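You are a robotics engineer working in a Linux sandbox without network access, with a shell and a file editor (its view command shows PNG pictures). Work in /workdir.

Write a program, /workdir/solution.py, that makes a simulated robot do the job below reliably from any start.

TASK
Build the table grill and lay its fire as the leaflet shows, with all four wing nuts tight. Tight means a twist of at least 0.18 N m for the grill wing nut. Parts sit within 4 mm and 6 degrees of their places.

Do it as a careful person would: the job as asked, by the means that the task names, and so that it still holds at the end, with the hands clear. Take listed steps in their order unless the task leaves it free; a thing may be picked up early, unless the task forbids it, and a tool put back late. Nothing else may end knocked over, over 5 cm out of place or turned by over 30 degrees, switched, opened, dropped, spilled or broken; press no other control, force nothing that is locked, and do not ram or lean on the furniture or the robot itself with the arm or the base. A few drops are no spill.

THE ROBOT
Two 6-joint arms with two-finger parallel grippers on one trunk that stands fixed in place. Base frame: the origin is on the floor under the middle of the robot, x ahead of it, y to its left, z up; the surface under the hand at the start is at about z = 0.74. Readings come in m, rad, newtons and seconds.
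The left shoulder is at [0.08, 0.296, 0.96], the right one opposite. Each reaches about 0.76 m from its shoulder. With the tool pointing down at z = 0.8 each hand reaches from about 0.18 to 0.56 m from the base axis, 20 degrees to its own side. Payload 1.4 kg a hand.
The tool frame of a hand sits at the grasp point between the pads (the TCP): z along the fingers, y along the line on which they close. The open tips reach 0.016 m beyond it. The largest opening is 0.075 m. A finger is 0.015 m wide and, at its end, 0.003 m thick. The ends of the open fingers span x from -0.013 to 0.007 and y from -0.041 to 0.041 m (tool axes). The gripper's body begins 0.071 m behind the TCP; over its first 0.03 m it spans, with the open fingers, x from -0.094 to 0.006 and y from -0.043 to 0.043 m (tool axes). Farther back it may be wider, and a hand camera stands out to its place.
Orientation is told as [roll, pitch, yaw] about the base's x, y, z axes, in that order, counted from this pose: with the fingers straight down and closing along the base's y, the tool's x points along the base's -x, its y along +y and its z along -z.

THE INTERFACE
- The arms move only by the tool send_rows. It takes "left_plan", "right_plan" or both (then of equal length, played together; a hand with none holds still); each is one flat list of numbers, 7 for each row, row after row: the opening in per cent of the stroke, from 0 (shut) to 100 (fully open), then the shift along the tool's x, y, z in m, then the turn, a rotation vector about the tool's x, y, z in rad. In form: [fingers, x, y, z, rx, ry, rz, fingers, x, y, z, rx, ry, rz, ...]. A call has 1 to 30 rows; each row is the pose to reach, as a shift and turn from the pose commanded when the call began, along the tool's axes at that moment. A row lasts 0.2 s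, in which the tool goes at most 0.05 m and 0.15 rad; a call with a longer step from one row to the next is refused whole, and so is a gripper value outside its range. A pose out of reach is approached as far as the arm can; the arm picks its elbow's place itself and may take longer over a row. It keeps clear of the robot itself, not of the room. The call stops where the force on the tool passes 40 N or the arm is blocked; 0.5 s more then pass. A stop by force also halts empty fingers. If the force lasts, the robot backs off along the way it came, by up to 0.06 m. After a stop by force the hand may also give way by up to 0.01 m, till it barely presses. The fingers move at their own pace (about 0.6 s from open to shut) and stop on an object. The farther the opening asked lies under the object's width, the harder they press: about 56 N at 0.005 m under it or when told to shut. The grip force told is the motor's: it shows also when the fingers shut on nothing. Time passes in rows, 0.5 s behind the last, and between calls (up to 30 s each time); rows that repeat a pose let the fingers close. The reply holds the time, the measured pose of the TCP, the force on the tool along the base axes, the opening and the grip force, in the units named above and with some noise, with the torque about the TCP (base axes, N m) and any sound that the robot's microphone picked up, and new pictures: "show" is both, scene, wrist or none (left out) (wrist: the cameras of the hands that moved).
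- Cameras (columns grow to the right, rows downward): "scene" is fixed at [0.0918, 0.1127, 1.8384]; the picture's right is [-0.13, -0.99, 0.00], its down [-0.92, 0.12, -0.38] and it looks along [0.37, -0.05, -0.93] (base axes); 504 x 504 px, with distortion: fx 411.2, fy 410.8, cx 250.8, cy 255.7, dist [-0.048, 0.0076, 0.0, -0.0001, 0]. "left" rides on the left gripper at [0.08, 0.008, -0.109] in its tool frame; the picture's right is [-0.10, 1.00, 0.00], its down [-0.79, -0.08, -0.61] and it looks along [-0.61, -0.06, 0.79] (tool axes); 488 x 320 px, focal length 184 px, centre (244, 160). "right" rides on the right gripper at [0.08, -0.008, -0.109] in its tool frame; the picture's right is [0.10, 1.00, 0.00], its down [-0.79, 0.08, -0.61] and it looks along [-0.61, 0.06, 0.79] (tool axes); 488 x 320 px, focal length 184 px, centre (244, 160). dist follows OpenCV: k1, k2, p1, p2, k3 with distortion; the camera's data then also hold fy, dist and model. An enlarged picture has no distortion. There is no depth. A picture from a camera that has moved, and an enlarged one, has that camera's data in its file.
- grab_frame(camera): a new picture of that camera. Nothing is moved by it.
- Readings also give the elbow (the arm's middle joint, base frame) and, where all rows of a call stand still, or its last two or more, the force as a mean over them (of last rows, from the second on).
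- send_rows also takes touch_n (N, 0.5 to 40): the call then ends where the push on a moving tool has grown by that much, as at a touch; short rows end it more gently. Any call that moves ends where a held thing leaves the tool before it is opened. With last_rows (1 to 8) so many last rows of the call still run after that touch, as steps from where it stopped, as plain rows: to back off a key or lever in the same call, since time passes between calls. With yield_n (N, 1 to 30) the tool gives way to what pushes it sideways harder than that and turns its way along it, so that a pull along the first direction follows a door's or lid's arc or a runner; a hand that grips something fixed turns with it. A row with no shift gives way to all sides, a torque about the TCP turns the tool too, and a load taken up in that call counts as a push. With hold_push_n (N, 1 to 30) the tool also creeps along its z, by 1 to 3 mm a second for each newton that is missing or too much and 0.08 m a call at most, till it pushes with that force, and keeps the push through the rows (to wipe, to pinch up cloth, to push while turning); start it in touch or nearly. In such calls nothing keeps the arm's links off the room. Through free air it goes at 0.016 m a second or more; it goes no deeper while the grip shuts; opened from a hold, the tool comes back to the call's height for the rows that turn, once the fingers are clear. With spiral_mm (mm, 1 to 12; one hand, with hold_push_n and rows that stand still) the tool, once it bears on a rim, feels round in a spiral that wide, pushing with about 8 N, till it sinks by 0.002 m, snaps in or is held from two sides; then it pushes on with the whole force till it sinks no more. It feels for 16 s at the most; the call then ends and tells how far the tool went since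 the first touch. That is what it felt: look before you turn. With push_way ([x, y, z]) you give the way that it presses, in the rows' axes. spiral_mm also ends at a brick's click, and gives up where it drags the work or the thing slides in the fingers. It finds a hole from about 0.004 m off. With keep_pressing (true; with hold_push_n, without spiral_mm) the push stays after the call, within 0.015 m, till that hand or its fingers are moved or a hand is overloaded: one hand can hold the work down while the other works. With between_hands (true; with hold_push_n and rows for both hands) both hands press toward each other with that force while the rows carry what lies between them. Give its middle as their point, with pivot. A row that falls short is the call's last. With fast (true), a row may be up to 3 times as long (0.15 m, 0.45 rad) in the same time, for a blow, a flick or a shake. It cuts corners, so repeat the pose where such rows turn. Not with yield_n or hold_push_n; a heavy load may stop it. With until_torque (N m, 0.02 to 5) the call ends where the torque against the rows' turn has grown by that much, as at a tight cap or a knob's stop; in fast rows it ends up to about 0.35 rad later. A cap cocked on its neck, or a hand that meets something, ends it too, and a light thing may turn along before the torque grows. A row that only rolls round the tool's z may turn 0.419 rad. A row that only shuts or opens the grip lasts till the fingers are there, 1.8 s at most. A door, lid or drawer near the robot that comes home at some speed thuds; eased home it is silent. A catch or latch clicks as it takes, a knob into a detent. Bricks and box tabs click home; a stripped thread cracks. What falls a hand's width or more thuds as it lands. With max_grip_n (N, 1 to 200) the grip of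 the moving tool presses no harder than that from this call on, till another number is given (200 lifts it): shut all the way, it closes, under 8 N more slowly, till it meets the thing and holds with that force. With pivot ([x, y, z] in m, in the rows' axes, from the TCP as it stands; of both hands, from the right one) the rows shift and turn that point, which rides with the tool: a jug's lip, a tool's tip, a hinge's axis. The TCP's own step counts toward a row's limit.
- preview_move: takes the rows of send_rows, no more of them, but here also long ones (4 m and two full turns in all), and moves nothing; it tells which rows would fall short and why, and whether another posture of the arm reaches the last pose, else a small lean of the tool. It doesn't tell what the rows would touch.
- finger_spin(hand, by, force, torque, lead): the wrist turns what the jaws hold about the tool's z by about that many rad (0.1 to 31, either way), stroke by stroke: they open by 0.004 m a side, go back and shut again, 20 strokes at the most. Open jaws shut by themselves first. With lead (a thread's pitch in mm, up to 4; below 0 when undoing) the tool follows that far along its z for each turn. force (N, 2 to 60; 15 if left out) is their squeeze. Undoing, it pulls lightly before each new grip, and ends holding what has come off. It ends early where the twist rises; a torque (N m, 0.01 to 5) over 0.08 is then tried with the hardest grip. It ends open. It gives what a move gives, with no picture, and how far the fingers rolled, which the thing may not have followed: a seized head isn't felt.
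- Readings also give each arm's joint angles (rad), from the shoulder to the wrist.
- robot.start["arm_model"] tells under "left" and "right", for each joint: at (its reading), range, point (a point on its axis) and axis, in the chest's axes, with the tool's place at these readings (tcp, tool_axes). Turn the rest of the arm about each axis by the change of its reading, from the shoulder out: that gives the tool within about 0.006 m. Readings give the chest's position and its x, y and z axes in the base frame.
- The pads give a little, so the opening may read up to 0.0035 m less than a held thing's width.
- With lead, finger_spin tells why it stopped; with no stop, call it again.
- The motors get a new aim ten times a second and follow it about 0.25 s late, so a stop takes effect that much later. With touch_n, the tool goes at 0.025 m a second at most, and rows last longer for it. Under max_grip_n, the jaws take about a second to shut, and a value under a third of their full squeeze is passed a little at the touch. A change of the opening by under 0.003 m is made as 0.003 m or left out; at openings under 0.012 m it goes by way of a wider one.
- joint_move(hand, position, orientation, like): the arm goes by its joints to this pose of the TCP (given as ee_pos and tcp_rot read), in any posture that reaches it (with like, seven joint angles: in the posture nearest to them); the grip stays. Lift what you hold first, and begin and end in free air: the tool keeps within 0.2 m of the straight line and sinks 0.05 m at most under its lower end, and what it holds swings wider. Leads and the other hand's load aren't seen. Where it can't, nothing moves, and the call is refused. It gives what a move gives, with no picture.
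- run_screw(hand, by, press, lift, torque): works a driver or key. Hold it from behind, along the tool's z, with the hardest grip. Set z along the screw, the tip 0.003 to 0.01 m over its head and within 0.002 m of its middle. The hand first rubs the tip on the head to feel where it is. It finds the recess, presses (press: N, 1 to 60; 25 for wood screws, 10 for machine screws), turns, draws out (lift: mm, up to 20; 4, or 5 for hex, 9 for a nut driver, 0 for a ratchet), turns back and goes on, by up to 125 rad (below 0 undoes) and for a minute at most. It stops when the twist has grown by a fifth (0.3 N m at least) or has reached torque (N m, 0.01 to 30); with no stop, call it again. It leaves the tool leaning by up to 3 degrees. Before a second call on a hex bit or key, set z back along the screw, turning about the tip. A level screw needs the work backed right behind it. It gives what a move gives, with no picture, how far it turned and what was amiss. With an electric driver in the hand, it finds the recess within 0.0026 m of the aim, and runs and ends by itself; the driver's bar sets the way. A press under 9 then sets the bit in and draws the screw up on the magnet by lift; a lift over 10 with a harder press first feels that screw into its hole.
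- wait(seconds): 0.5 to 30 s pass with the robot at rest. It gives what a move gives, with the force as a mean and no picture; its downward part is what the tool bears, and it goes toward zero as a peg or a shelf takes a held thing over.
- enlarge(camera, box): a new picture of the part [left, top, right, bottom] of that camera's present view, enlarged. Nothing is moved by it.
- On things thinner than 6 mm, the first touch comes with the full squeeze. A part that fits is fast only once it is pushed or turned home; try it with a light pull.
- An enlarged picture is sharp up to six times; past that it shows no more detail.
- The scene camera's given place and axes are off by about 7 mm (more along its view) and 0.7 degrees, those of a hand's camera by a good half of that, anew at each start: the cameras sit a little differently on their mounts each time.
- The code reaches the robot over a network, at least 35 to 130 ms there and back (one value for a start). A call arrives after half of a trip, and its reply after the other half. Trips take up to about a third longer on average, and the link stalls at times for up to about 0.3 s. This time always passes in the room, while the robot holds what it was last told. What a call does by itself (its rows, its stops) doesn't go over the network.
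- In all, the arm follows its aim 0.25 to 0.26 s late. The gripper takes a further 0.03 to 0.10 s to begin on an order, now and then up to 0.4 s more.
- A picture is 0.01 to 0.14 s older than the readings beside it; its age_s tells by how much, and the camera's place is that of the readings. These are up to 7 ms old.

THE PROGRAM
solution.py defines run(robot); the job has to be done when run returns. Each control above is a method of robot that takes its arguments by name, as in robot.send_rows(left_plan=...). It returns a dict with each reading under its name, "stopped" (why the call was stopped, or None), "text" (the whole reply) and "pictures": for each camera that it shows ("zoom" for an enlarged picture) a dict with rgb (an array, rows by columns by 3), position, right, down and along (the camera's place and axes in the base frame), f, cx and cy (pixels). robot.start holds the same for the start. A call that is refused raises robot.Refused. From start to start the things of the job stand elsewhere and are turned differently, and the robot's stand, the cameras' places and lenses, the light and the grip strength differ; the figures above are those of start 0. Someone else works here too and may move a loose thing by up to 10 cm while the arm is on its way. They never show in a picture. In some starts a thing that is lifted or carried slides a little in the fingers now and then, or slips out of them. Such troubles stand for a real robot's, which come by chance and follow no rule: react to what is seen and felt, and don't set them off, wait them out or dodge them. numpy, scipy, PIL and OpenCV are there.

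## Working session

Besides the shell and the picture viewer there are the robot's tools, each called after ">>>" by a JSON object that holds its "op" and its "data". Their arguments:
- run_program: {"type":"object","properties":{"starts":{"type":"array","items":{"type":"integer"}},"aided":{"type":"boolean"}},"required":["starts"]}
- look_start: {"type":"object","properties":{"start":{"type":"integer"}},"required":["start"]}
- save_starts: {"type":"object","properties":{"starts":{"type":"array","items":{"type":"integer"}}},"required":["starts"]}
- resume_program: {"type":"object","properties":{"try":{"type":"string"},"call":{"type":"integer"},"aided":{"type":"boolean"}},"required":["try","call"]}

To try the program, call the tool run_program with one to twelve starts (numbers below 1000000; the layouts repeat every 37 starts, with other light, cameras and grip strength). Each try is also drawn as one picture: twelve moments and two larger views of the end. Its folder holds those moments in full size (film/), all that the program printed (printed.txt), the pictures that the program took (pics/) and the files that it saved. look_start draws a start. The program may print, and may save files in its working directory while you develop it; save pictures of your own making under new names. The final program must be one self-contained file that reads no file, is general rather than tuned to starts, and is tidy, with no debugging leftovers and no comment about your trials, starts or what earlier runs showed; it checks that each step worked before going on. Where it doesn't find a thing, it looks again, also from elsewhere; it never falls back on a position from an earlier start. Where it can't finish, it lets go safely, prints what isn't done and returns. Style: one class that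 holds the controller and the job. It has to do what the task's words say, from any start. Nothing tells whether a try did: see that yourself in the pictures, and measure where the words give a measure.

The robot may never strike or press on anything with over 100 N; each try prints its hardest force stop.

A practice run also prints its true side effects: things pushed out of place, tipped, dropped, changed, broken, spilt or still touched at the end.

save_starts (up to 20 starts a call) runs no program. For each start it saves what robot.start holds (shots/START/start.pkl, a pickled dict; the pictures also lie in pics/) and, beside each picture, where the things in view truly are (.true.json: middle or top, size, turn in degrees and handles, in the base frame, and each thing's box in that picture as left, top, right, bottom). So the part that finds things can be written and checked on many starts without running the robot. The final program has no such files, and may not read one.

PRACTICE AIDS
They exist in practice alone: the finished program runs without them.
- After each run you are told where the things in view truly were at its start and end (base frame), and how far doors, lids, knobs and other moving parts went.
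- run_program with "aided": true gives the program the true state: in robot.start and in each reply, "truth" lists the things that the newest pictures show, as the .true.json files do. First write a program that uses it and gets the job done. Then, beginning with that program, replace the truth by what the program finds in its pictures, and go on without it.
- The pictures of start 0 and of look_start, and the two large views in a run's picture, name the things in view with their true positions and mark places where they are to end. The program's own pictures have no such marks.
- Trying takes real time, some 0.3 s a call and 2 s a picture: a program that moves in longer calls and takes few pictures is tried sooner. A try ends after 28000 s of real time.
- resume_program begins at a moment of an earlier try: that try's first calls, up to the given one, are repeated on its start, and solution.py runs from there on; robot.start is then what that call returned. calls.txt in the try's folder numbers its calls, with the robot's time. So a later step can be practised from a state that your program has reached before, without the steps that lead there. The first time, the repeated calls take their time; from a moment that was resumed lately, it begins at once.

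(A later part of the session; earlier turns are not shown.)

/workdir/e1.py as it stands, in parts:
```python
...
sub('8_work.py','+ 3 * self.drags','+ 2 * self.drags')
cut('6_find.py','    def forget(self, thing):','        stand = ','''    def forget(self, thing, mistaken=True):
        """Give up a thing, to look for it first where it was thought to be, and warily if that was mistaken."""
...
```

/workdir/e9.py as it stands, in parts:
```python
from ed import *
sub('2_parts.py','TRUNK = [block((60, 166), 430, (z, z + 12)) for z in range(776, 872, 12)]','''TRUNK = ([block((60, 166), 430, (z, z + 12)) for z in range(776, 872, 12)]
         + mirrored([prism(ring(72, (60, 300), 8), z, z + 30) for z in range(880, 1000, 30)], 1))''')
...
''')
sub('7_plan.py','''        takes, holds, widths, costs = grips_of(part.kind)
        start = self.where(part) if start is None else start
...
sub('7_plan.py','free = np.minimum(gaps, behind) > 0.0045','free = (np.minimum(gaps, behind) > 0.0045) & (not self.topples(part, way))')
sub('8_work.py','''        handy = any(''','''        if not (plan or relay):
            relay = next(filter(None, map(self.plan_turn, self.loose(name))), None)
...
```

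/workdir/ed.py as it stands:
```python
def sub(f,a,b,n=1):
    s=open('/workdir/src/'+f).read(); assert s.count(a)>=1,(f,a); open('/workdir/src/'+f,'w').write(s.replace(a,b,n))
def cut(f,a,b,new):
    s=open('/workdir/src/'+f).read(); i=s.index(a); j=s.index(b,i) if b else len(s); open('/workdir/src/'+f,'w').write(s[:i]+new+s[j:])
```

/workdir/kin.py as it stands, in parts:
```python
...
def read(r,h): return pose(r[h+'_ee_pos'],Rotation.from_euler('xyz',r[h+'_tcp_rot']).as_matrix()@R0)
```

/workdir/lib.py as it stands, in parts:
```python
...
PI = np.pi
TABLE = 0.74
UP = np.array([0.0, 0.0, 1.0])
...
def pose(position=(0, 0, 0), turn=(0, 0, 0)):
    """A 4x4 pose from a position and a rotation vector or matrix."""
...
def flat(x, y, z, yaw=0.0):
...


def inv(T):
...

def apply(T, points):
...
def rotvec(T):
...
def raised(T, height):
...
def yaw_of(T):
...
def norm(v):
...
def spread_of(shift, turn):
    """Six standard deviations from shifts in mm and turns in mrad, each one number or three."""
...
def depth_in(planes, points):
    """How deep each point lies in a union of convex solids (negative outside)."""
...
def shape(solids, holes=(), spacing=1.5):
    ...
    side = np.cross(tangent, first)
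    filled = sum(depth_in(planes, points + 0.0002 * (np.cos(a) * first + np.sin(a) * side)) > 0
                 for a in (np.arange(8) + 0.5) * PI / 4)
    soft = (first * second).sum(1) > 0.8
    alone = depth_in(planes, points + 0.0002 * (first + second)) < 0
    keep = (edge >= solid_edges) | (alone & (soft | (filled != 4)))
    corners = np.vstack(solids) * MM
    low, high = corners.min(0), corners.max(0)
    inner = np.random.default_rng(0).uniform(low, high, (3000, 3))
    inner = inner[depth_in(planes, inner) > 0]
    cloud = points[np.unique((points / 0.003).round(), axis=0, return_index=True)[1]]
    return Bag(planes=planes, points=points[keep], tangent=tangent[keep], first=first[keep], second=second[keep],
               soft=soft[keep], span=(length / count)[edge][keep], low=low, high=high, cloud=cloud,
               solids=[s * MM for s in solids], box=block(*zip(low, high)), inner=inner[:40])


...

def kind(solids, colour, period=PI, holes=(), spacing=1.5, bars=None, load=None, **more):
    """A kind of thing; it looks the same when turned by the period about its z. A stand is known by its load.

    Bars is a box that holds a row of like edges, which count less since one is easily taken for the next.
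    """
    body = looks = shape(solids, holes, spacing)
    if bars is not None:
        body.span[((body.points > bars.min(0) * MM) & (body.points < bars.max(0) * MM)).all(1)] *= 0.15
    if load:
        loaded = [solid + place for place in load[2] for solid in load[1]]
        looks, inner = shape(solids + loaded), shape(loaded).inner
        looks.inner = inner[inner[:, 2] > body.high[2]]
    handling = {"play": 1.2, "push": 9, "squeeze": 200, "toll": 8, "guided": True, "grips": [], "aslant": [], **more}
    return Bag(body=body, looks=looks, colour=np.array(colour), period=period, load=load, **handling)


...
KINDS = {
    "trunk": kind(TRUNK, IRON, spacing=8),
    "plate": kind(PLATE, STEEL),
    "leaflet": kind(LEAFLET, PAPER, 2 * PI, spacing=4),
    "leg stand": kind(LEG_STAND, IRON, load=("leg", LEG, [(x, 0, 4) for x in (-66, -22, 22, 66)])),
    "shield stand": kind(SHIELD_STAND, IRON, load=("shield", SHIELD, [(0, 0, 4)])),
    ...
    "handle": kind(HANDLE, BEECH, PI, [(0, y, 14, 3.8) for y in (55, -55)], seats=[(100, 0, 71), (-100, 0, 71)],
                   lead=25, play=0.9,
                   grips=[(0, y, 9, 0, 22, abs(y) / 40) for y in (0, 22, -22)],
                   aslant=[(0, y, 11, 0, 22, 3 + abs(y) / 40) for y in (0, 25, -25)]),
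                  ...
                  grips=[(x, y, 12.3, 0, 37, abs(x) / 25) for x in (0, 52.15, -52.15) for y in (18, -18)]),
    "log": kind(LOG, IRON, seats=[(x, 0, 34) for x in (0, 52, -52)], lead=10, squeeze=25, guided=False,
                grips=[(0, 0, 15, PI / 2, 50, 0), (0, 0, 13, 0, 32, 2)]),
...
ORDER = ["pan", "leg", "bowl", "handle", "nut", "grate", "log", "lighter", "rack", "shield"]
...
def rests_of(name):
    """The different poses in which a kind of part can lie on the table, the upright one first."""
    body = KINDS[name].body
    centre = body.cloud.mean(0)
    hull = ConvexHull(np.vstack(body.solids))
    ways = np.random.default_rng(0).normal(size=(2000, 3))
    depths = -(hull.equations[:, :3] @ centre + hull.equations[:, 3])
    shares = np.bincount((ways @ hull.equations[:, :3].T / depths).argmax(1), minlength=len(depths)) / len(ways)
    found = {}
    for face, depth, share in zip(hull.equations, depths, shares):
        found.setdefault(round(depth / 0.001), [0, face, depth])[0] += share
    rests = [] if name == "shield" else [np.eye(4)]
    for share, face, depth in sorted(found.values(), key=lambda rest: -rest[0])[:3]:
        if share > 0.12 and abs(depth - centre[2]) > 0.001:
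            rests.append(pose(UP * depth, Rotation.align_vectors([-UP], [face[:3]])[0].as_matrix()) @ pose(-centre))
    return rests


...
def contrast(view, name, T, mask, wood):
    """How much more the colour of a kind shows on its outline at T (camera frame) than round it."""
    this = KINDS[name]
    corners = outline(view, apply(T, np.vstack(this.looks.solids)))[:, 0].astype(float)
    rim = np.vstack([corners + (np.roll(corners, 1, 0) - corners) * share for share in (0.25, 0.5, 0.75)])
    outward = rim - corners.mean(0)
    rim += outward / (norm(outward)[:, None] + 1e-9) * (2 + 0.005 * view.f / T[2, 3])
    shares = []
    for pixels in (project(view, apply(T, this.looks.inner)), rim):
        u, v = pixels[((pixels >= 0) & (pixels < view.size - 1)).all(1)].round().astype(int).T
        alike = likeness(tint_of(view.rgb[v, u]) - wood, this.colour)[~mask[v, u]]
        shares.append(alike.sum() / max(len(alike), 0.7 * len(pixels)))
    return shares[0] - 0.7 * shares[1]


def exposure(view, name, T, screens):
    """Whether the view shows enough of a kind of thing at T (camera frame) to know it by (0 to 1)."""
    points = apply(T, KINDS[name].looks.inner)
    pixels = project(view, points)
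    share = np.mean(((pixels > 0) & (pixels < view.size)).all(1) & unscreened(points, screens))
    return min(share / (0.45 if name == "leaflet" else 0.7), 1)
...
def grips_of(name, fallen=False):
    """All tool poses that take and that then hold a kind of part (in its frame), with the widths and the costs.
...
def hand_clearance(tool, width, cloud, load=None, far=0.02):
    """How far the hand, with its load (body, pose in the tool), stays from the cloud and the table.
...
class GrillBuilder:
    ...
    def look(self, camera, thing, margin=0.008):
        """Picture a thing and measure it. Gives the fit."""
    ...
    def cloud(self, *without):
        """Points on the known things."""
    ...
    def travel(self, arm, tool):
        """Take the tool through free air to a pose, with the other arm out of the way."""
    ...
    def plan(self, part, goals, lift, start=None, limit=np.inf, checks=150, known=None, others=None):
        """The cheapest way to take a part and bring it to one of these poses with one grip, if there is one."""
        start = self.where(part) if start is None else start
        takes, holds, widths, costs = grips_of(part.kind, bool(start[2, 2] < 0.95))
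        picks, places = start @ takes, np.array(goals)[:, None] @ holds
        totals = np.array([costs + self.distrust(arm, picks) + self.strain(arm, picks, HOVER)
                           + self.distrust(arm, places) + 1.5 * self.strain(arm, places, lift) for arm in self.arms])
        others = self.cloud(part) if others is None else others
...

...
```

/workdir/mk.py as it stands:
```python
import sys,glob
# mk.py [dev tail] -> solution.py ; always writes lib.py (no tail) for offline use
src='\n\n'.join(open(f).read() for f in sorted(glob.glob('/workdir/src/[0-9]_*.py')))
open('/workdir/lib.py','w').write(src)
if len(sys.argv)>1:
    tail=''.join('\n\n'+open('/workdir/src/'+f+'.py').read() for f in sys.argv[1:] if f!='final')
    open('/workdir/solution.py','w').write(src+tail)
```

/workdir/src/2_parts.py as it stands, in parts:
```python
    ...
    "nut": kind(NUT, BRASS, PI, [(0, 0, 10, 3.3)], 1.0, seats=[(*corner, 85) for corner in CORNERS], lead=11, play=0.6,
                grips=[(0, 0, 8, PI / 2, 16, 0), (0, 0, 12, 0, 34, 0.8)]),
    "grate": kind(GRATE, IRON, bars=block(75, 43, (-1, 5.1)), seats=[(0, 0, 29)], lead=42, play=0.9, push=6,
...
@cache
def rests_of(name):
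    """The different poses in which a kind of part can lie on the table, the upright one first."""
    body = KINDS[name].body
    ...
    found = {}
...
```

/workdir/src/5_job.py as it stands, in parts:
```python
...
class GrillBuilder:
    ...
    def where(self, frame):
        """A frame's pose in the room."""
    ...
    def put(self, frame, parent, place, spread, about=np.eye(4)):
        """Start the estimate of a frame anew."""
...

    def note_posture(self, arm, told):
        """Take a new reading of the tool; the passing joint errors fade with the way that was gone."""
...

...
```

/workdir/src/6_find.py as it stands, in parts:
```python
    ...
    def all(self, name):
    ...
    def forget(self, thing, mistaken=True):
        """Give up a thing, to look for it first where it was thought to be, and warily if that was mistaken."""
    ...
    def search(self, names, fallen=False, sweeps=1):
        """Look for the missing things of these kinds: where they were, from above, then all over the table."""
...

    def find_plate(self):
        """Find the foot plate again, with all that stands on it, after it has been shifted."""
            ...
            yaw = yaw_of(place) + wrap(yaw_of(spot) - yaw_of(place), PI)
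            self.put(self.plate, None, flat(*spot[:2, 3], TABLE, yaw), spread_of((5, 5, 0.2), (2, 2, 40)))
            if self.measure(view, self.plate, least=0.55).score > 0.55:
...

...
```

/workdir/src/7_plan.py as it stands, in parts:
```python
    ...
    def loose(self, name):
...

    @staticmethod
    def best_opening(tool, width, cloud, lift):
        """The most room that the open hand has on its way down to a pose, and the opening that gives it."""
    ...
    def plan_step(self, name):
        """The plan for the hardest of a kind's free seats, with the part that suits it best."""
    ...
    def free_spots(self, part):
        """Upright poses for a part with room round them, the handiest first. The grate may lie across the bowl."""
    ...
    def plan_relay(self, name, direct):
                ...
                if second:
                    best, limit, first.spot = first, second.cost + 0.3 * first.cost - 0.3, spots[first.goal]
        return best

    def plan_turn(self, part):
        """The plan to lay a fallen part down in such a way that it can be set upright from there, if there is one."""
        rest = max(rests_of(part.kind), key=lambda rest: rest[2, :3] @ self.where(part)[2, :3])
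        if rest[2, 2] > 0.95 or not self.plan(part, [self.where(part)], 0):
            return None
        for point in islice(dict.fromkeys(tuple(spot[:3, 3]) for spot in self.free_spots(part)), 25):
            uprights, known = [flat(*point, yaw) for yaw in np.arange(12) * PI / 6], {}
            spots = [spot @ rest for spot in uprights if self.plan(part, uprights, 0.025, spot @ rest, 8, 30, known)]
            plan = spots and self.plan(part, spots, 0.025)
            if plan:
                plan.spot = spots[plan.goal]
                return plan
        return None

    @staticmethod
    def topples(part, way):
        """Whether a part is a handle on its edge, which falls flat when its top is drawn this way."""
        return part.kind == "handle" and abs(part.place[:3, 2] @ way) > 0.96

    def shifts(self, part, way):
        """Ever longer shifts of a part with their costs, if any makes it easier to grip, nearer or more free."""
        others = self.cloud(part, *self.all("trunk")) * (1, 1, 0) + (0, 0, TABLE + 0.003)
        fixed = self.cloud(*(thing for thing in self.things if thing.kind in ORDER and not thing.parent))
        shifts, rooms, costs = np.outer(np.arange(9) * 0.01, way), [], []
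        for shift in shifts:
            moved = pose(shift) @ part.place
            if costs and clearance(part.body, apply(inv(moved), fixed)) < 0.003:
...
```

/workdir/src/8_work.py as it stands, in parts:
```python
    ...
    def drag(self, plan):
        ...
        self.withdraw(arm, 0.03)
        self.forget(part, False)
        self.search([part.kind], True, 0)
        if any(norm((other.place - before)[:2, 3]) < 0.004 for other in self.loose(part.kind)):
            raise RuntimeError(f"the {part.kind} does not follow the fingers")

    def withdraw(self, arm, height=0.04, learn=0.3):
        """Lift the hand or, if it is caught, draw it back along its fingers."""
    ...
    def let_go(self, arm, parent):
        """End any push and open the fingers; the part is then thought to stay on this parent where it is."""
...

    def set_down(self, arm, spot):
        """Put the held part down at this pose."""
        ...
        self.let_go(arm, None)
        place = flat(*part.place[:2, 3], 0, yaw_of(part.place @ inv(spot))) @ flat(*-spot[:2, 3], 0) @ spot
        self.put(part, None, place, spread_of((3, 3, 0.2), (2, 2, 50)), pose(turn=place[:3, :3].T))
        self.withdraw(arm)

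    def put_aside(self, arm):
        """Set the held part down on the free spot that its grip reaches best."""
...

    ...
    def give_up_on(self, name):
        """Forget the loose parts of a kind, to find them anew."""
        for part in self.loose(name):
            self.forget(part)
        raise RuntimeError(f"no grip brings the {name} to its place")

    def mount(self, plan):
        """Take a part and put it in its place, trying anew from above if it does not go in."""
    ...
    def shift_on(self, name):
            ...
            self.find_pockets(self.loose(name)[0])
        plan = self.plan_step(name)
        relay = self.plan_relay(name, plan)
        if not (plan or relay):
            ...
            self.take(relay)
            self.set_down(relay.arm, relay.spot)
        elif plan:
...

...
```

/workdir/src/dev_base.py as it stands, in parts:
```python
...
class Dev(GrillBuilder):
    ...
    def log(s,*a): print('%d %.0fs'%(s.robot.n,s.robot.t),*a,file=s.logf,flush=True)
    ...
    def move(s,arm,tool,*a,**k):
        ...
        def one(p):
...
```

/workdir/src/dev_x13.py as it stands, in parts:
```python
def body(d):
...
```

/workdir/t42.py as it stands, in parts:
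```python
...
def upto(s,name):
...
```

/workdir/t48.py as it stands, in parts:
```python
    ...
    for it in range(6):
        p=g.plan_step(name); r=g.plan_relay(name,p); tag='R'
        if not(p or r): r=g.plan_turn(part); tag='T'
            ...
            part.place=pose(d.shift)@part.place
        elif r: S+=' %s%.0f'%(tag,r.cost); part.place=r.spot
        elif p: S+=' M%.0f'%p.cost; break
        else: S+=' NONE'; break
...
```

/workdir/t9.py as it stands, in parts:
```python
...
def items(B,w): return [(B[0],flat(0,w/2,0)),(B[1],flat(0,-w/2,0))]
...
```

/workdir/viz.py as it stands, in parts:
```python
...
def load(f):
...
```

```bash
cd /workdir; cp -r src /tmp/src_bak_0100; cat > e10.py <<'EOF'
from ed import *
sub('2_parts.py','''def kind(solids, colour, period=PI, holes=(), spacing=1.5, bars=None, load=None, **more):
    """A kind of thing; it looks the same when turned by the period about its z. A stand is known by its load.

    Bars is a box that holds a row of like edges, which count less since one is easily taken for the next.
    """''','''def kind(solids, colour, period=PI, holes=(), spacing=1.5, bars=None, load=None, faces=1, **more):
    """A kind of thing; it is the same when turned by the period about z, or rolled about y to one of so many faces.

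    Bars is a box that holds a row of like edges, which count less since one is easily taken for the next.
    A stand is known by its load.
    """''')
sub('2_parts.py','''    return Bag(body=body, looks=looks, colour=np.array(colour), period=period, load=load, **handling)''',
'''    middle = body.box.mean(0)
    rolls = [pose(middle, (0, 2 * PI * face / faces, 0)) @ pose(-middle) for face in range(faces)]
    return Bag(body=body, looks=looks, colour=np.array(colour), period=period, rolls=rolls, load=load, **handling)''')
sub('2_parts.py','''                   lead=25, play=0.9,
''','''                   lead=25, play=0.9, faces=2,
''')
sub('2_parts.py','''lead=10, squeeze=25, guided=False,''','''lead=10, squeeze=25, guided=False, faces=6,''')
cut('2_parts.py','''    body = KINDS[name].body
    centre = body.cloud.mean(0)''',None,'''    this = KINDS[name]
    planes = ConvexHull(np.vstack(this.body.solids) - this.body.centre).equations
    normals, depths = planes[:, :3], -planes[:, 3]
    stable = (normals * depths[:, None] @ normals.T - depths).max(1) < 0.00002
    ways = np.random.default_rng(0).normal(size=(2000, 3))
    shares = np.bincount((ways @ normals.T / depths * stable).argmax(1), minlength=len(depths)) / len(ways)
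    found = {}
    for normal, depth, share in zip(normals, depths, shares):
        level = next((level for level in found if abs(level - depth) < 0.0005), depth)
        if share:
            found.setdefault(level, [0, normal])[0] += share
    rests = [] if name == "shield" else [np.eye(4)]
    for level, (share, normal) in sorted(found.items(), key=lambda rest: -rest[1][0])[:3]:
        rest = pose(UP * level, Rotation.align_vectors([-UP], [normal])[0].as_matrix()) @ pose(-this.body.centre)
        if share > 0.12 and max((rest @ roll)[2, 2] for roll in this.rolls) < 0.99:
            rests.append(rest)
    return rests
''')
sub('1_geometry.py','''    inner = np.random.default_rng(0).uniform(low, high, (3000, 3))
    inner = inner[depth_in(planes, inner) > 0]
''','''    inner = np.random.default_rng(0).uniform(low, high, (3000, 3))
    inner = np.r_[inner, low + high - inner]
    inner = inner[depth_in(planes, inner) > 0]
''')
sub('1_geometry.py','''inner=inner[:40])''','''inner=inner[:40], centre=inner.mean(0))''')
sub('7_plan.py','''        takes, holds, widths, costs = grips_of(part.kind, bool(start[2, 2] < 0.95))
''','''        grips = grips_of(part.kind, bool(start[2, 2] < 0.95))
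        downward = np.maximum(grips[0][:, :, 2] @ start[2], grips[1][:, :, 2] @ goals[0][2]) < -0.4
        takes, holds, widths, costs = [column[downward] for column in grips]
''')
EOF
python3 e10.py; python3 mk.py; cat > /tmp/r.py <<'EOF'
import time; t0=time.time()
from lib import *
print(time.time()-t0)
np.set_printoptions(precision=0,suppress=True)
for n in ORDER: print(n,KINDS[n].body.centre*1000,[np.r_[r[2,:3]*100,apply(r,KINDS[n].body.centre)[2]*1000] for r in rests_of(n)])
EOF
PYTHONPATH=. python3 /tmp/r.py
```

```text
Traceback (most recent call last):
  File "/tmp/r.py", line 2, in <module>
    from lib import *
  File "/workdir/lib.py", line 12, in <module>
    import cv2
ModuleNotFoundError: No module named 'cv2'
```

```bash
cd /workdir; cp /tmp/r.py t49.py; python3 t49.py
```

```text
1.2357094287872314
pan [1. 1. 3.] [array([  0.,   0., 100.,   3.]), array([  -0.,    0., -100.,   13.])]
leg [-0.  0. 33.] [array([  0.,   0., 100.,  33.]), array([100.,   0.,   0.,   8.])]
bowl [-3.  1. 26.] [array([  0.,   0., 100.,  26.]), array([  -0.,    0., -100.,   19.])]
handle [ 0. -0.  7.] [array([  0.,   0., 100.,   7.]), array([-100.,    0.,    0.,   11.])]
nut [ 0. -0.  7.] [array([  0.,   0., 100.,   7.]), array([  0.,  80., -60.,   8.])]
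grate [-0. -0.  3.] [array([  0.,   0., 100.,   3.]), array([  -0.,    0., -100.,   12.])]
log [ 0.  0. 14.] [array([  0.,   0., 100.,  14.]), array([  0., 100.,   0.,  25.])]
lighter [ 0.  0. 15.] [array([  0.,   0., 100.,  15.]), array([-13.,  99.,   0.,   9.])]
rack [0. 2. 8.] [array([  0.,   0., 100.,   8.]), array([  -0.,    0., -100.,   29.]), array([  0., -69., -72.,  33.])]
shield [ 0. -0. 45.] [array([   0., -100.,    0.,    2.])]
```

```bash
cd /workdir; cat src/dev_base.py src/dev_show.py src/dev_x8.py; cat ev.sh C.sh L.sh; ls runs | tail -30 | tr '\n' ' '; grep -l slipped runs/*/log.txt runs/*/*/log.txt 2>/dev/null | tr '\n' ' '
```

```text
# ---- dev only
import pickle, time, signal, os, sys, traceback, json
np.set_printoptions(precision=1, suppress=True, linewidth=200)
class Tap:
    def __init__(s, robot): s.r=robot; s.start=robot.start; s.Refused=robot.Refused; s.n=0; s.t=0; s.f=open('calls.log','w'); s.last=robot.start; s.true={}
    def __getattr__(s, name):
        def f(**k):
            r=getattr(s.r,name)(**k); s.n+=1; s.t=r.get('time',s.t)
            tr=r.get('truth')
            if tr:
                tr=tr['things'] if isinstance(tr,dict) else tr
                for n in {t['name'] for t in tr}: s.true[n]=[t for t in tr if t['name']==n]
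            if name!='enlarge':
                s.last=r
                extra={a:(len(b)//7 if a.endswith('plan') else b) for a,b in k.items() if a not in('position','orientation')}
                keep=[l for l in r['text'].split('\n') if not l.startswith(('left_','right_','chest','time'))]
                h='left' if 'left_plan' in k or k.get('hand')=='left' else 'right'
                print(s.n,s.t,name,extra,r['stopped'],r[h+'_contact_force'],r[h+'_ft_torque'],r[h+'_grip_width'],r[h+'_grip_force'],keep,file=s.f,flush=True)
            return r
        return f
def overlay(view,fits,path):
    im=(255*(np.clip(view.rgb,0,255)/255.)**.7).astype(np.uint8)[...,::-1].copy()
    for f in fits:
        for p,w in zip(project(view,apply(f.T,f.points)),f.fits):
            cv2.circle(im,tuple((p*16).round().astype(int).tolist()),8,(0,255,0) if w>.3 else (255,0,255),-1,cv2.LINE_AA,4)
    cv2.imwrite(path,im,[cv2.IMWRITE_JPEG_QUALITY,88])
class Dev(GrillBuilder):
    def __init__(s, robot, resume=None):
        tap=Tap(robot); s.t0=time.time(); s.logf=open('log.txt','w'); os.makedirs('o',exist_ok=True); os.makedirs('ck',exist_ok=True)
        if resume:
            st,n,start=pickle.load(open(resume,'rb')); s.__dict__.update(st); tap.n=n; tap.start=start; s.robot=tap
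            for t in s.things: t.body=KINDS[t.kind].body
            for a in s.arms: a.__dict__.setdefault('friction',FRICTION)
            [s.__dict__.setdefault(k,[]) for k in('clues','tried','phantoms')]; s.prepared=1; s.__dict__.setdefault('drags',0); s.nt=0
            if not s.__dict__.get('sites'): s.sites=[s.where(t)[:2,3] for t in s.things if t.kind!='trunk']
            for f in s.frames:
                if hasattr(f,'kind'): f.body=KINDS[f.kind].body
            s.reply=robot.start
        else: super().__init__(tap)
    def log(s,*a): print('%d %.0fs'%(s.robot.n,s.robot.t),*a,file=s.logf,flush=True)
    def checkpoint(s,tag):
        st={k:v for k,v in s.__dict__.items() if k not in('robot','logf','t0','reply') and not callable(v)}
        fs=[f for f in s.frames if hasattr(f,'kind')]
        for t in fs: t.body=None
        pickle.dump((st,s.robot.n,s.robot.start),open(f'ck/{s.robot.n}.pkl','wb'))
        for t in fs: t.body=KINDS[t.kind].body
        s.log('== CHECKPOINT',tag,'real %.0f cpu %.0f'%(time.time()-s.t0,time.process_time()))
    def picture(s,*a,**k):
        v=super().picture(*a,**k); v.n=s.robot.n; v.shown=[]; return v
    def measure(s,view,frame,*a,**k):
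        f=super().measure(view,frame,*a,**k); view.shown.append(f); overlay(view,view.shown,'o/%04d.jpg'%view.n)
        s.log('   see',frame.name,'%.2f'%f.score,len(f.points),f.step*1000,'m%.1f'%norm(f.moved)); return f
    def send(s,arm,aims,**k):
        r=super().send(arm,aims,**k)
        if r and 'torque' not in r: s.log('   STOP',r)
        return r
    def anchor(s,arm):
        had=arm.aim is not None; T=s.where(arm.tool); n=s.robot.n; super().anchor(arm); m=(s.where(arm.tool)-T)[:3,3]*1000
        if n==s.robot.n: s.log('  ANCHOR refused')
        elif had and norm(m)>2: s.log('  anchor moved',m)
    def move(s,arm,tool,*a,**k):
        r=super().move(arm,tool,*a,**k)
        if 'force' in k: s.log('  forced',np.array(k['force']),'z %.1f'%(s.where(arm.tool)[2,3]*1000),'off',(s.where(arm.tool)-tool)[:3,3]*1000,'F',s.reply[arm.name+'_contact_force'],'w %.1f'%(arm.width*1000),s.reply[arm.name+'_grip_force'])
        return r
    def terr(s,part):
        def one(p):
            key={'plate':'foot plate','leg':'grill leg','nut':'wing nut','lighter':'firelighter'}.get(p.kind,p.kind)
            c=[t for n,l in s.robot.true.items() if n.endswith(key) for t in l]
            if not c: return None
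            T=s.where(p); e=apply(T,(p.body.low+p.body.high)/2*(0,0,1)); t=min(c,key=lambda t:norm(np.array(t['centre'])-e))
            return np.r_[(e-t['centre'])*1000,np.degrees(wrap(yaw_of(T)-np.radians(t['yaw']),KINDS[p.kind].period))],t['tilt']
        ref=[b for b in s.all('bowl') if b.seat is not None and b is not part]
        a,b=one(part),one(ref[0] if ref else s.plate)
        return '' if a is None or b is None else 'E'+str(a[0]-b[0])+'t%d'%a[1]
    def take(s,plan):
        show(s,plan); super().take(plan); s.log('  held',unstep(pose(-PAD)@plan.part.place@plan.hold@pose(PAD))*1000,'w%.1f'%(plan.arm.width*1000))
    def lower(s,plan,shift,*a):
        o=super().lower(plan,shift,*a); s.log('  lower',np.array(shift)*1000,'->',o*1000,'F%.0f'%s.reply[plan.arm.name+'_contact_force'][2],s.terr(plan.part)); return o
    def nudge(s,arm,tool,points,upward):
        m=lambda:(apply(s.where(arm.tool),points)-apply(tool,points)).mean(0)*1000
        a=m(); q=arm.joints.q; r=super().nudge(arm,tool,points,upward); s.log('   see nudge',a,'->',m(),(arm.joints.q-q)*1000); return r
    def leave(s,plan):
        super().leave(plan); s.log('RESULT',unstep(inv(plan.seat)@plan.part.place)*1000,s.terr(plan.part))
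    def find_wings(s,arm,nut):
        super().find_wings(arm,nut); s.log('   see wings',(nut.place-nut.seat)[:3,3]*1000,'yaw %.0f'%np.degrees(wrap(yaw_of(s.where(nut)),PI)))
    def stroke(s,arm,nut,tilt,first,last):
        w=arm.width; m=(apply(s.where(arm.tool),PAD)-apply(s.where(nut),NUT_GRIP))*1000; r=super().stroke(arm,nut,tilt,first,last)
        s.log('  stroke %s tilt %.1f %.2f>%.2f at %.2f sum %.1f w %.0f T %.2f h %.1f'%(arm.name[0],tilt,first,last,s.hand_yaw(arm,last),nut.turned,w*1000,s.reply[arm.name+'_ft_torque'][2],(nut.place-nut.seat)[2,3]*1000),m,r); return r
    def set_down(s,arm,spot): s.log('RELAY to',spot[:2,3]*1000,'%.0f'%np.degrees(yaw_of(spot))); return super().set_down(arm,spot)
    def adopt(s,view,name,place,rest):
        if s.robot.t>30: s.log('ADOPT',name,place[:3,3]*1000,'up %.1f'%rest[2,2])
        return super().adopt(view,name,place,rest)
    def advance(s,name):
        try: r=super().advance(name)
        except Exception as e:
            s.log('TROUBLE',name,repr(e)[:200],[f.name for f in traceback.extract_tb(e.__traceback__)][2:])
            s.nt=getattr(s,'nt',0)+1
            if s.nt>getattr(s,'most',7): raise TimeoutError('too many troubles')
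            raise
        s.checkpoint(('DONE ' if r else 'piece ')+name); return r
    def recover(s):
        try: super().recover()
        except Exception as e:
            s.log('TROUBLE in recover',repr(e)[:200],[f.name for f in traceback.extract_tb(e.__traceback__)][2:]); raise
        s.checkpoint('recovered')
    def prepare(s):
        if getattr(s,'prepared',0): return
        super().prepare(); s.prepared=1; s.checkpoint('prepared %s'%s.missing())
    def set_in(s,plan):
        try: super().set_in(plan)
        except Exception as e: s.log('  set_in failed',repr(e)[:200]); raise
    def forget(s,t,m=True): m and s.log('FORGET',t.name,s.where(t)[:3,3]*1000); super().forget(t,m)
    def scan(s,spot,*a,**k): s.log('  scan',np.array(spot[:2])*1000); super().scan(spot,*a,**k)
    def sitting(s,arm,parts):
        r=super().sitting(arm,parts); s.log('  sitting',[(p.kind,round(p.score,2),p in r) for p in parts]); return r
    def drag(s,plan):
        a=s.where(plan.part); T=a@plan.take
        s.log('DRAG',plan.part.name,plan.arm.name,a[:2,3]*1000,'by',plan.shift[:2]*1000,'at',apply(plan.take,(0.0015,0,.016))*1000,'lean %.0f p %.0f'%(np.degrees(np.arccos(-T[2,2])),plan.press))
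        old=list(s.things)
        try: super().drag(plan)
        finally: s.log('  dragged',[((s.where(p)-a)[:2,3]*1000,'%.0f'%np.degrees(wrap(yaw_of(p.place)-yaw_of(a),PI))) for p in s.loose(plan.part.kind) if p not in old])
def dev_run(robot, body, limit, resume=None):
    def boom(*a): raise TimeoutError('watchdog')
    signal.signal(signal.SIGALRM,boom); signal.alarm(limit); cv2.setNumThreads(1)
    if robot.start.get('time',1)>0:
        import glob
        for f in sorted(glob.glob('/workdir/runs/*/log.txt'))[::-1][:60]:
            for l in open(f):
                w=l.split()
                if not resume and 'CHECKPOINT' in l and abs(float(w[1][:-1])-robot.start['time'])<1.6:
                    ck=os.path.dirname(f)+'/ck/%s.pkl'%w[0]; st=pickle.load(open(ck,'rb'))[0]
                    if all(norm((a.foot@chain(a.joints.q)[0])[:3,3]-robot.start[a.name+'_ee_pos'])<.004 for a in st['arms']): resume=ck
        print(resume); assert resume
    d=Dev(robot,resume)
    try: body(d)
    except Exception: d.log(traceback.format_exc()); print(traceback.format_exc()[-32:])
    d.checkpoint('end')
def show(d,plan):
    T=d.where(plan.part)@plan.take; U=(d.goal(plan.part.kind,plan.seat) if hasattr(plan,'seat') else getattr(plan,'spot',plan.part.place))@plan.hold
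    d.log('PLAN',plan.part.name,plan.arm.name,'cost %.1f'%plan.cost,'seat',plan.seat[:2,3]*1000 if hasattr(plan,'seat') else 'table','pad',apply(plan.hold,PAD)*1000,'tilt %.0f'%np.degrees(np.arcsin(-T[2,0])),'yaws %.0f %.0f'%(np.degrees(yaw_of(T@DOWN)),np.degrees(yaw_of(U@DOWN))),'%.0f %.0f'%(plan.opening*1000,plan.release*1000),'lean %.2f'%rotvec(inv(plan.hold)@plan.take)[0],'from',d.where(plan.part)[:2,3]*1000)
def off(d,plan,tag): d.log('  ',tag,d.offset(plan.arm,plan.seat)*1000,'F',d.robot.last[plan.arm.name+'_contact_force'])
def body(d):
    d.nt=0; d.log('LEFT',d.build()); d.finish()
def run(robot): dev_run(robot,body,7200)
#!/bin/bash
# ev.sh RUN FROM PATTERN : lines after the first match of FROM
sed -n "/$2/,\$p" runs/$1/log.txt | grep -E "${3:-TROUBLE|FORGET|ADOPT|DRAG|dragged|STOP|failed|LEFT}" | sed "s/  */ /g; s/\[ /[/g; s/RuntimeError//; s/'//g" | cut -c1-${W:-150} | head -${N:-14}
#!/bin/bash
awk -v a=$2 -v b=$3 '$1+0>=a && $1+0<=b' /workdir/runs/$1/calls.log | sed "s/\[\"[a-z]* joints allow[^\"]*\"//; s/send_rows //; s/_plan'//; s/None //" | cut -c1-${W:-130}
#!/bin/bash
awk -v a=$2 -v b=$3 '$1+0>=a && $1+0<=b' /workdir/runs/$1/log.txt | sed 's/  */ /g; s/\[ /[/g' | cut -c1-${W:-160}
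049_start8 050_start8 051_start8 052_start10 052_start17 052_start18 052_start23 052_start5 052_start6 053_start16 053_start17 053_start18 054_start16 054_start24 055_start14 055_start17 055_start18 055_start5 055_start6 055_start7 055_start9 056_start14 056_start17 056_start18 056_start3 056_start4 056_start5 056_start7 056_start9 057_start0 runs/039_start0/log.txt runs/043_start8/log.txt runs/044_start10/log.txt runs/049_start8/log.txt runs/050_start8/log.txt runs/052_start10/log.txt runs/056_start4/log.txt runs/056_start9/log.txt 
```

```bash
cd /workdir; for f in $(grep -l slipped runs/*/log.txt); do echo "# $f"; grep -E "PLAN|FORGET|TROUBLE.*slipped|ADOPT" $f | grep -B2 -A1 slipped | grep -v '^--' | sed "s/  */ /g; s/\[ /[/g; s/RuntimeError.*fingers')//; s/'//g; s/cost.*from/from/" | cut -c1-130; done
```

```text
# runs/039_start0/log.txt
61 88s PLAN pan 15 left from [373.5 303.9]
73 99s FORGET pan 15 [373.3 306. 781.3]
73 99s TROUBLE pan  [shift_on, mount, take, take, move, drive, send, send, call]
81 106s ADOPT pan [376.8 299.9 741.8] up 1.0
# runs/043_start8/log.txt
# runs/044_start10/log.txt
490 451s PLAN shield 17 right from [631.7 -61.4]
511 480s FORGET shield 17 [631.8 -52.7 782.6]
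511 480s TROUBLE shield  [shift_on, mount, take, take, withdraw, move, move, drive, send, send, call]
520 488s FORGET shield stand 16 [630.9 -61.3 740. ]
556 510s PLAN shield 35 right from [631.8 -62.2]
591 547s FORGET shield 35 [576.6 16.3 875. ]
591 547s TROUBLE shield  [shift_on, mount, set_in, set_in, travel, drive, send, send, call]
611 568s ADOPT shield [157.7 -109.4 741.5] up 0.0
# runs/049_start8/log.txt
539 0s PLAN shield 17 right from [626.9 -50.2]
566 547s FORGET shield 17 [674.7 -33.1 837.3]
566 547s TROUBLE shield  [shift_on, mount, take, take, draw_out, move, move, drive, send, send, call]
# runs/050_start8/log.txt
539 0s PLAN shield 17 right from [626.9 -50.2]
552 533s FORGET shield 17 [669.5 -47.9 791.9]
552 533s TROUBLE shield  [shift_on, mount, take, take, draw_out, move, move, drive, send, send, call]
# runs/052_start10/log.txt
502 442s PLAN bowl 12 left from [423.8 283.3]
520 456s FORGET bowl 12 [428.8 284.6 783.9]
520 456s TROUBLE bowl  [shift_on, mount, take, take, withdraw, move, move, drive, send, send, call]
529 466s ADOPT bowl [431.8 285.5 740.9] up 1.0
# runs/056_start4/log.txt
577 484s PLAN handle 18 right from [217.1 -0.6]
590 498s FORGET handle 18 [218.6 0.4 782.2]
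590 498s TROUBLE handle  [shift_on, take, take, withdraw, move, move, drive, send, send, call]
600 513s ADOPT handle [217.8 3.1 740.4] up 1.0
1416 1516s PLAN log 22 left from [238.2 -1.8]
1429 1538s FORGET log 22 [324.3 50.4 857.7]
1429 1538s TROUBLE log  [shift_on, mount, set_in, set_in, travel, drive, send, send, call]
1438 1545s FORGET lighter 26 [266.4 -59. 740. ]
1442 1552s PLAN log 35 left from [266.3 -58.6]
1451 1570s FORGET log 35 [265.9 -58.3 785.1]
1451 1570s TROUBLE log  [shift_on, mount, take, take, withdraw, move, move, drive, send, send, call]
1461 1583s ADOPT log [286.2 -16.3 740.1] up 1.0
# runs/056_start9/log.txt
485 389s PLAN handle 24 left from [214.7 4.7]
501 403s FORGET handle 24 [277.7 34.2 857.8]
501 403s TROUBLE handle  [shift_on, mount, set_in, set_in, travel, drive, send, send, call]
572 474s ADOPT handle [330.2 215.4 754. ] up -1.0
```

```bash
cd /workdir; cat > e11.py <<'EOF'
from ed import *
sub('2_parts.py','''@cache
def rests_of(name):''','''def grounded(body, turn):
    """The pose in which a body with this turn stands on the ground, its centre over the origin."""
    T = pose(turn=turn) @ pose(-body.centre)
    return raised(T, -apply(T, np.vstack(body.solids))[:, 2].min())


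def leaning(body, rest):
    """A pose on the way from upright to a rest, from which a body safely tips back upright."""
    poses = [grounded(body, share * rotvec(rest)) for share in np.arange(0, 1, 0.02)]
    return poses[int(0.6 * np.argmax(np.diff([apply(T, body.centre)[2] for T in poses]) < 0))]


@cache
def rests_of(name):''')
sub('2_parts.py','''        rest = pose(UP * level, Rotation.align_vectors([-UP], [normal])[0].as_matrix()) @ pose(-this.body.centre)
''','''        rest = grounded(this.body, Rotation.align_vectors([-UP], [normal])[0].as_matrix())
''')
sub('2_parts.py','''    for level, (share, normal) in sorted(found.items(), key=lambda rest: -rest[1][0])[:3]:''',
'''    for share, normal in sorted(found.values(), key=lambda rest: -rest[0])[:3]:''')
cut('7_plan.py','''    def plan_turn(self, part):''','''    @staticmethod
    def topples''','''    def plan_turn(self, part):
        """The plan to set a fallen part down so that it tips upright or else lies handier for that, if there is one."""
        rest = max(rests_of(part.kind), key=lambda rest: rest[2, :3] @ self.where(part)[2, :3])
        if rest[2, 2] > 0.95 or not self.plan(part, [self.where(part)], 0):
            return None
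        lean, known = leaning(part.body, rest), {}
        points = list(dict.fromkeys(tuple(spot[:3, 3]) for spot in self.free_spots(part)))[:25]
        for direct, point in product((True, False), points):
            frames = np.array([flat(*point, yaw) for yaw in np.arange(12) * PI / 6])
            spots = list(frames @ lean)
            if not direct:
                spots = [spot for spot in frames @ rest if self.plan(part, spots, 0.025, spot, 8, 30, known)]
            plan = spots and self.plan(part, spots, 0.025, None, 12 if direct else np.inf, 60, known)
            if plan:
                plan.spot = spots[plan.goal]
                return plan
        return None

    def face_up(self, part):
        """Of the faces that a fallen part may as well stand on, settle on that to which it is turned most easily."""
        goals = [flat(*part.place[:2, 3], TABLE, yaw) for yaw in np.arange(12) * PI / 6]
        plans = [self.plan(part, goals, 0.025, part.place @ roll, checks=40) for roll in KINDS[part.kind].rolls]
        roll = KINDS[part.kind].rolls[np.argmin([plan.cost if plan else np.inf for plan in plans])]
        self.lay(part, part.place @ roll)

''')
sub('8_work.py','''        place = flat(*part.place[:2, 3], 0, yaw_of(part.place @ inv(spot))) @ flat(*-spot[:2, 3], 0) @ spot
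        self.put(part, None, place, spread_of((3, 3, 0.2), (2, 2, 50)), pose(turn=place[:3, :3].T))
        self.withdraw(arm)
''','''        self.lay(part, flat(*part.place[:2, 3], 0, yaw_of(part.place @ inv(spot))) @ flat(*-spot[:2, 3], 0) @ spot)
        self.withdraw(arm)
        if spot[2, 2] < 0.99:
            self.find_anew(part)
''')
sub('8_work.py','''        self.forget(part, False)
        self.search([part.kind], True, 0)
''','''        self.find_anew(part)
''')
sub('6_find.py','''    def find_plate(self):''','''    def find_anew(self, part):
        self.forget(part, False)
        self.search([part.kind], True, 0)

    def find_plate(self):''')
sub('5_job.py','''    def note_posture(self''','''    def lay(self, thing, place, within=3):
        """Start the estimate of a thing anew as lying on the table, within so many mm of a pose."""
        self.put(thing, None, place, spread_of((within, within, 0.2), (2, 2, 50)), pose(turn=place[:3, :3].T))

    def note_posture(self''')
sub('6_find.py','''            self.put(self.plate, None, flat(*spot[:2, 3], TABLE, yaw), spread_of((5, 5, 0.2), (2, 2, 40)))''',
'''            self.lay(self.plate, flat(*spot[:2, 3], TABLE, yaw), 5)''')
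sub('8_work.py','''        plan = self.plan_step(name)
        relay =''','''        for part in self.loose(name):
            if part.parent is None and part.place[2, 2] < 0.5 and len(KINDS[name].rolls) > 1:
                self.face_up(part)
        plan = self.plan_step(name)
        relay =''')
EOF
python3 e11.py; python3 mk.py
python3 - <<'EOF'
s=open('/workdir/t48.py').read()
s=s.replace("        p=g.plan_step(name);","        if part.place[2,2]<.5 and len(KINDS[name].rolls)>1: g.face_up(part)\n        p=g.plan_step(name);")
s=s.replace("part.place=r.spot\n","part.place=r.spot if r.spot[2,2]<.5 else flat(*r.spot[:2,3],TABLE,yaw_of(r.spot)); S+='^'*int(r.spot[2,2]>.5)\n")
open('/workdir/t48.py','w').write(s)
EOF
(timeout 280 python3 t48.py log 7; timeout 280 python3 t48.py nut 7) > /tmp/a.txt 2>&1 & (timeout 280 python3 t48.py lighter 7;  timeout 280 python3 t48.py handle 5) > /tmp/b.txt 2>&1; wait; cat /tmp/a.txt /tmp/b.txt
```

```text
log [array([  0.,   0., 100.,   0.]), array([  0., 100.,   0.,  25.])]
 |11[286. -88.] T5^ M1 3s |12[235. -29.] D T2 T4^ M2 32s |12[451. -97.] R10^ M0 2s |6[638. 398.] T6 R11^ M0 5s |7[ 323. -285.] R11^ M0 2s |13[248. 186.] T4^ M0 3s |9[425. 398.] R11^ M0 4s
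lighter [array([  0.,   0., 100.,   0.]), array([-13.,  99.,   0.,   9.])]
 |11[ 532. -292.] T1 T6^ M0 11s |12[275. -19.] T2 T6^ M0 35s |6[414.  32.] T6^ M0 5s |10[ 568. -125.] T6^ M2 5s |2[273. 178.] T6^ M0 4s |24[358. -75.] T2 T7^ M0 20s |14[376. 380.] T6^ M0 5s
handle [array([  0.,   0., 100.,   0.]), array([-100.,    0.,    0.,   11.])]
 |11[279. 154.] D!p6 3s |12[224. 371.] D!p6 4s |7[ 526. -247.] D!p6 4s |2[577. 391.] D!p6 4s |7[ 320. -385.] D!p6 3s
```

```bash
cd /workdir; cat > t50.py <<'EOF'
from t42 import *
np.set_printoptions(precision=2)
name='nut'; rest=rests_of(name)[1]; g=upto(3,name); part=g.loose(name)[0]
lean=leaning(part.body,rest); print('lean',np.degrees(norm(rotvec(lean))),'rest',np.degrees(norm(rotvec(rest))))
tk,hd,w,c=grips_of(name,True)
for nm,P in (('rest',rest),('lean',lean)):
  ok=[]
  for t,ww,cc in zip(tk,w,c):
    T=flat(.4,0,TABLE)@P@t
    if T[2,2]<-.4 and ww>.03:
        r=hand_clearance(T,ww+.008,apply(flat(.4,0,TABLE)@P,part.body.cloud))
        if r>.001: ok.append((int(np.sign(t[0,1])),round(np.degrees(np.arctan2(t[1,2],-t[2,2]))),round(cc)))
  print(nm,sorted(ok))
EOF
timeout 100 python3 t50.py
```

```text
lean 27.911377482085676 rest 126.86989764584399
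rest [(-1, -150, 2), (-1, -142, 2), (-1, -135, 2), (-1, -128, 2), (-1, -120, 2), (-1, -112, 2), (-1, -105, 2), (1, -150, 2), (1, -142, 2), (1, -135, 2), (1, -128, 2), (1, -120, 2), (1, -113, 2), (1, -105, 2)]
lean [(-1, -60, 1), (-1, -60, 2), (-1, -52, 1), (-1, -52, 2), (-1, -45, 1), (-1, -45, 2), (-1, -37, 1), (-1, -37, 2), (-1, -30, 1), (-1, -30, 2), (-1, -22, 1), (-1, -22, 2), (-1, -15, 1), (-1, -15, 2), (-1, -7, 1), (-1, -7, 2), (-1, 0, 1), (-1, 0, 2), (-1, 8, 1), (-1, 8, 2), (-1, 15, 1), (-1, 15, 2), (-1, 23, 1), (-1, 23, 2), (1, -75, 1), (1, -75, 2), (1, -68, 1), (1, -68, 2), (1, -60, 1), (1, -60, 2), (1, -53, 1), (1, -53, 2), (1, -45, 1), (1, -45, 2), (1, -38, 1), (1, -38, 2), (1, -30, 1), (1, -30, 2), (1, -23, 1), (1, -23, 2), (1, -15, 1), (1, -15, 2), (1, -8, 1), (1, -8, 2), (1, 0, 1), (1, 0, 2), (1, 7, 1), (1, 7, 2)]
```

```bash
cd /workdir; cat > e12.py <<'EOF'
from ed import *
sub('2_parts.py','''(0, 0, 12, 0, 34, 0.8)]),''','''(0, 0, 12, 0, 34, 0.8), (0, 0, 8.5, 0, 34, 2)]),''')
sub('2_parts.py','''    return poses[int(0.6 * np.argmax(np.diff([apply(T, body.centre)[2] for T in poses]) < 0))]''',
'''    return raised(poses[int(0.65 * np.argmax(np.diff([apply(T, body.centre)[2] for T in poses]) < 0))], 0.003)''')
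sub('7_plan.py','''            frames = np.array([flat(*point, yaw) for yaw in np.arange(12) * PI / 6])
''','''            if len(known) > 2500:
                break
            frames = np.array([flat(*point, yaw) for yaw in np.arange(12) * PI / 6])
''')
sub('7_plan.py','''self.plan(part, spots, 0.025, spot, 8, 30, known)]
            plan = spots and self.plan(part, spots, 0.025, None, 12 if direct else np.inf, 60, known)''','''self.plan(part, spots, 0.025, spot, 13, 30, known)]
            plan = spots and self.plan(part, spots, 0.025, None, 14, 60, known)''')
EOF
python3 e12.py; python3 mk.py; timeout 100 python3 t50.py | python3 -c "
import sys
for l in sys.stdin:
    if '[' in l:
        a=eval(l[5:]); print(l[:4],[(s,c,min(x[1] for x in a if x[0]==s and x[2]==c),max(x[1] for x in a if x[0]==s and x[2]==c)) for s in(-1,1) for c in {x[2] for x in a}])
    else: print(l)"; timeout 300 python3 -u t48.py nut 3
```

```text
lean 30.44877543500256 rest 126.86989764584399

rest [(-1, 2, -150, -105), (-1, 3, -158, -82), (1, 2, -150, -105), (1, 3, -172, -98)]
lean [(-1, 1, -68, 15), (-1, 2, -68, 15), (-1, 3, -68, 15), (1, 1, -75, 7), (1, 2, -83, 7), (1, 3, -75, 7)]
nut [array([  0.,   0., 100.,   0.]), array([  0.,  80., -60.,  12.])]
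 |11[293. -85.] D NONE 59s |12[227. -26.] D NONE 49s |12[ 450. -105.] D NONE 81s
```

```bash
cd /workdir; cat > e13.py <<'EOF'
from ed import *
cut('7_plan.py','''    def plan_turn(self, part):''','''    def face_up''','''    def plan_turn(self, part):
        """The plan to set a fallen part down so that it tips upright or else lies handier for that, if there is one.

        A nut goes on a handle, since the hand can lean farther up there.
        """
        rest = max(rests_of(part.kind), key=lambda rest: rest[2, :3] @ self.where(part)[2, :3])
        if rest[2, 2] > 0.95 or not self.plan(part, [self.where(part)], 0):
            return None
        lean, known = leaning(part.body, rest), {}
        points = [apply(self.where(handle), handle.body.high * UP) for handle in self.all("handle") if part.kind == "nut"]
        points += list(dict.fromkeys(tuple(spot[:3, 3]) for spot in self.free_spots(part)))[:25]
        spots = np.array([[flat(*point, yaw) for yaw in np.arange(12) * PI / 6] for point in points])
        for end, frames in product((lean, rest), spots):
            goals = (np.vstack(spots[:2]) if part.kind == "nut" else frames) @ lean
            if end is rest:
                frames = [frame for frame in frames if self.plan(part, goals, 0.025, frame @ rest, 17, 30, known)]
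            plan = len(frames) and self.plan(part, frames @ end, 0.025, None, 18, 60, known)
            if plan:
                plan.spot, plan.rest, plan.cost = frames[plan.goal], end, plan.cost / 2
            if plan or len(known) > 4000:
                return plan
        return None

''')
cut('8_work.py','''    def set_down(self, arm, spot):''','''    def put_aside''','''    def set_down(self, arm, spot, rest=np.eye(4)):
        """Put the held part down on a spot in this rest; from one that only leans, it tips upright."""
        part = arm.held
        self.travel(arm, raised(spot @ rest @ inv(part.place), 0.025))
        self.look(arm.camera, part)
        self.move(arm, raised(spot @ rest @ inv(part.place), -0.005), speed=0.15, learn=0)
        self.let_go(arm, None)
        found = part.place @ inv(rest)
        self.lay(part, flat(*found[:2, 3], spot[2, 3], yaw_of(found)) @ (rest if rest[2, 2] < 0.5 else np.eye(4)))
        self.withdraw(arm)

''')
sub('8_work.py','''self.set_down(relay.arm, relay.spot)''','''self.set_down(relay.arm, relay.spot, relay.rest)''')
sub('7_plan.py','''                    best, limit, first.spot = first, second.cost + 0.3 * first.cost - 0.3, spots[first.goal]
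''','''                    best, limit = first, second.cost + 0.3 * first.cost - 0.3
                    best.spot, best.rest = spots[first.goal], np.eye(4)
''')
sub('8_work.py','''        self.find_anew(part)
''','''        self.forget(part, False)
        self.search([part.kind], True, 0)
''')
cut('6_find.py','''    def find_anew(self, part):''','''    def find_plate''','')
sub('dev_base.py','''def set_down(s,arm,spot): s.log('RELAY to',spot[:2,3]*1000,'%.0f'%np.degrees(yaw_of(spot))); return super().set_down(arm,spot)''',
'''def set_down(s,arm,spot,rest=np.eye(4)): s.log('RELAY to',spot[:3,3]*1000,'%.0f'%np.degrees(yaw_of(spot)),'up %.2f'%rest[2,2]); return super().set_down(arm,spot,rest)''')
s=open('/workdir/t48.py').read()
s=s.replace("part.place=r.spot if r.spot[2,2]<.5 else flat(*r.spot[:2,3],TABLE,yaw_of(r.spot)); S+='^'*int(r.spot[2,2]>.5)","part.place=r.spot@r.rest if r.rest[2,2]<.5 else r.spot; S+='^'*int(r.rest[2,2]>.5)")
open('/workdir/t48.py','w').write(s)
EOF
python3 e13.py; python3 mk.py; (timeout 500 python3 -u t48.py nut 4 > /tmp/a.txt 2>&1 &) ;  timeout 250 python3 -u t48.py leg 6;  timeout 250 python3 -u t48.py lighter 6; sleep 100; cat /tmp/a.txt
```

```text
leg [array([  0.,   0., 100.,   0.]), array([100.,   0.,   0.,   8.])]
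 |11[ 223. -127.] R12^ M0 1s |12[275. 186.] R8^ M0 1s |12[540. 399.] R8^ M0 1s |12[428. 258.] R8^ M0 1s |19[502. 433.] R8^ M0 1s |22[294. 266.] R12^ M0 1s
lighter [array([  0.,   0., 100.,   0.]), array([-13.,  99.,   0.,   9.])]
 |11[ 532. -292.] T1 T3^ M0 11s |12[275. -19.] D NONE 90s |6[414.  32.] T3^ M0 5s |10[ 568. -125.] T3^ M2 4s |2[273. 178.] T3^ M0 4s |24[358. -75.] T1 T4^ M0 14s
nut [array([  0.,   0., 100.,   0.]), array([  0.,  80., -60.,  12.])]
 |11[293. -85.] T2 T4^ M0 5s |12[227. -26.] D T2 T5^ M1 28s |12[ 450. -105.] T6^ M0 2s |6[646. 397.] T4 T5^ R2^ M1 8s
```

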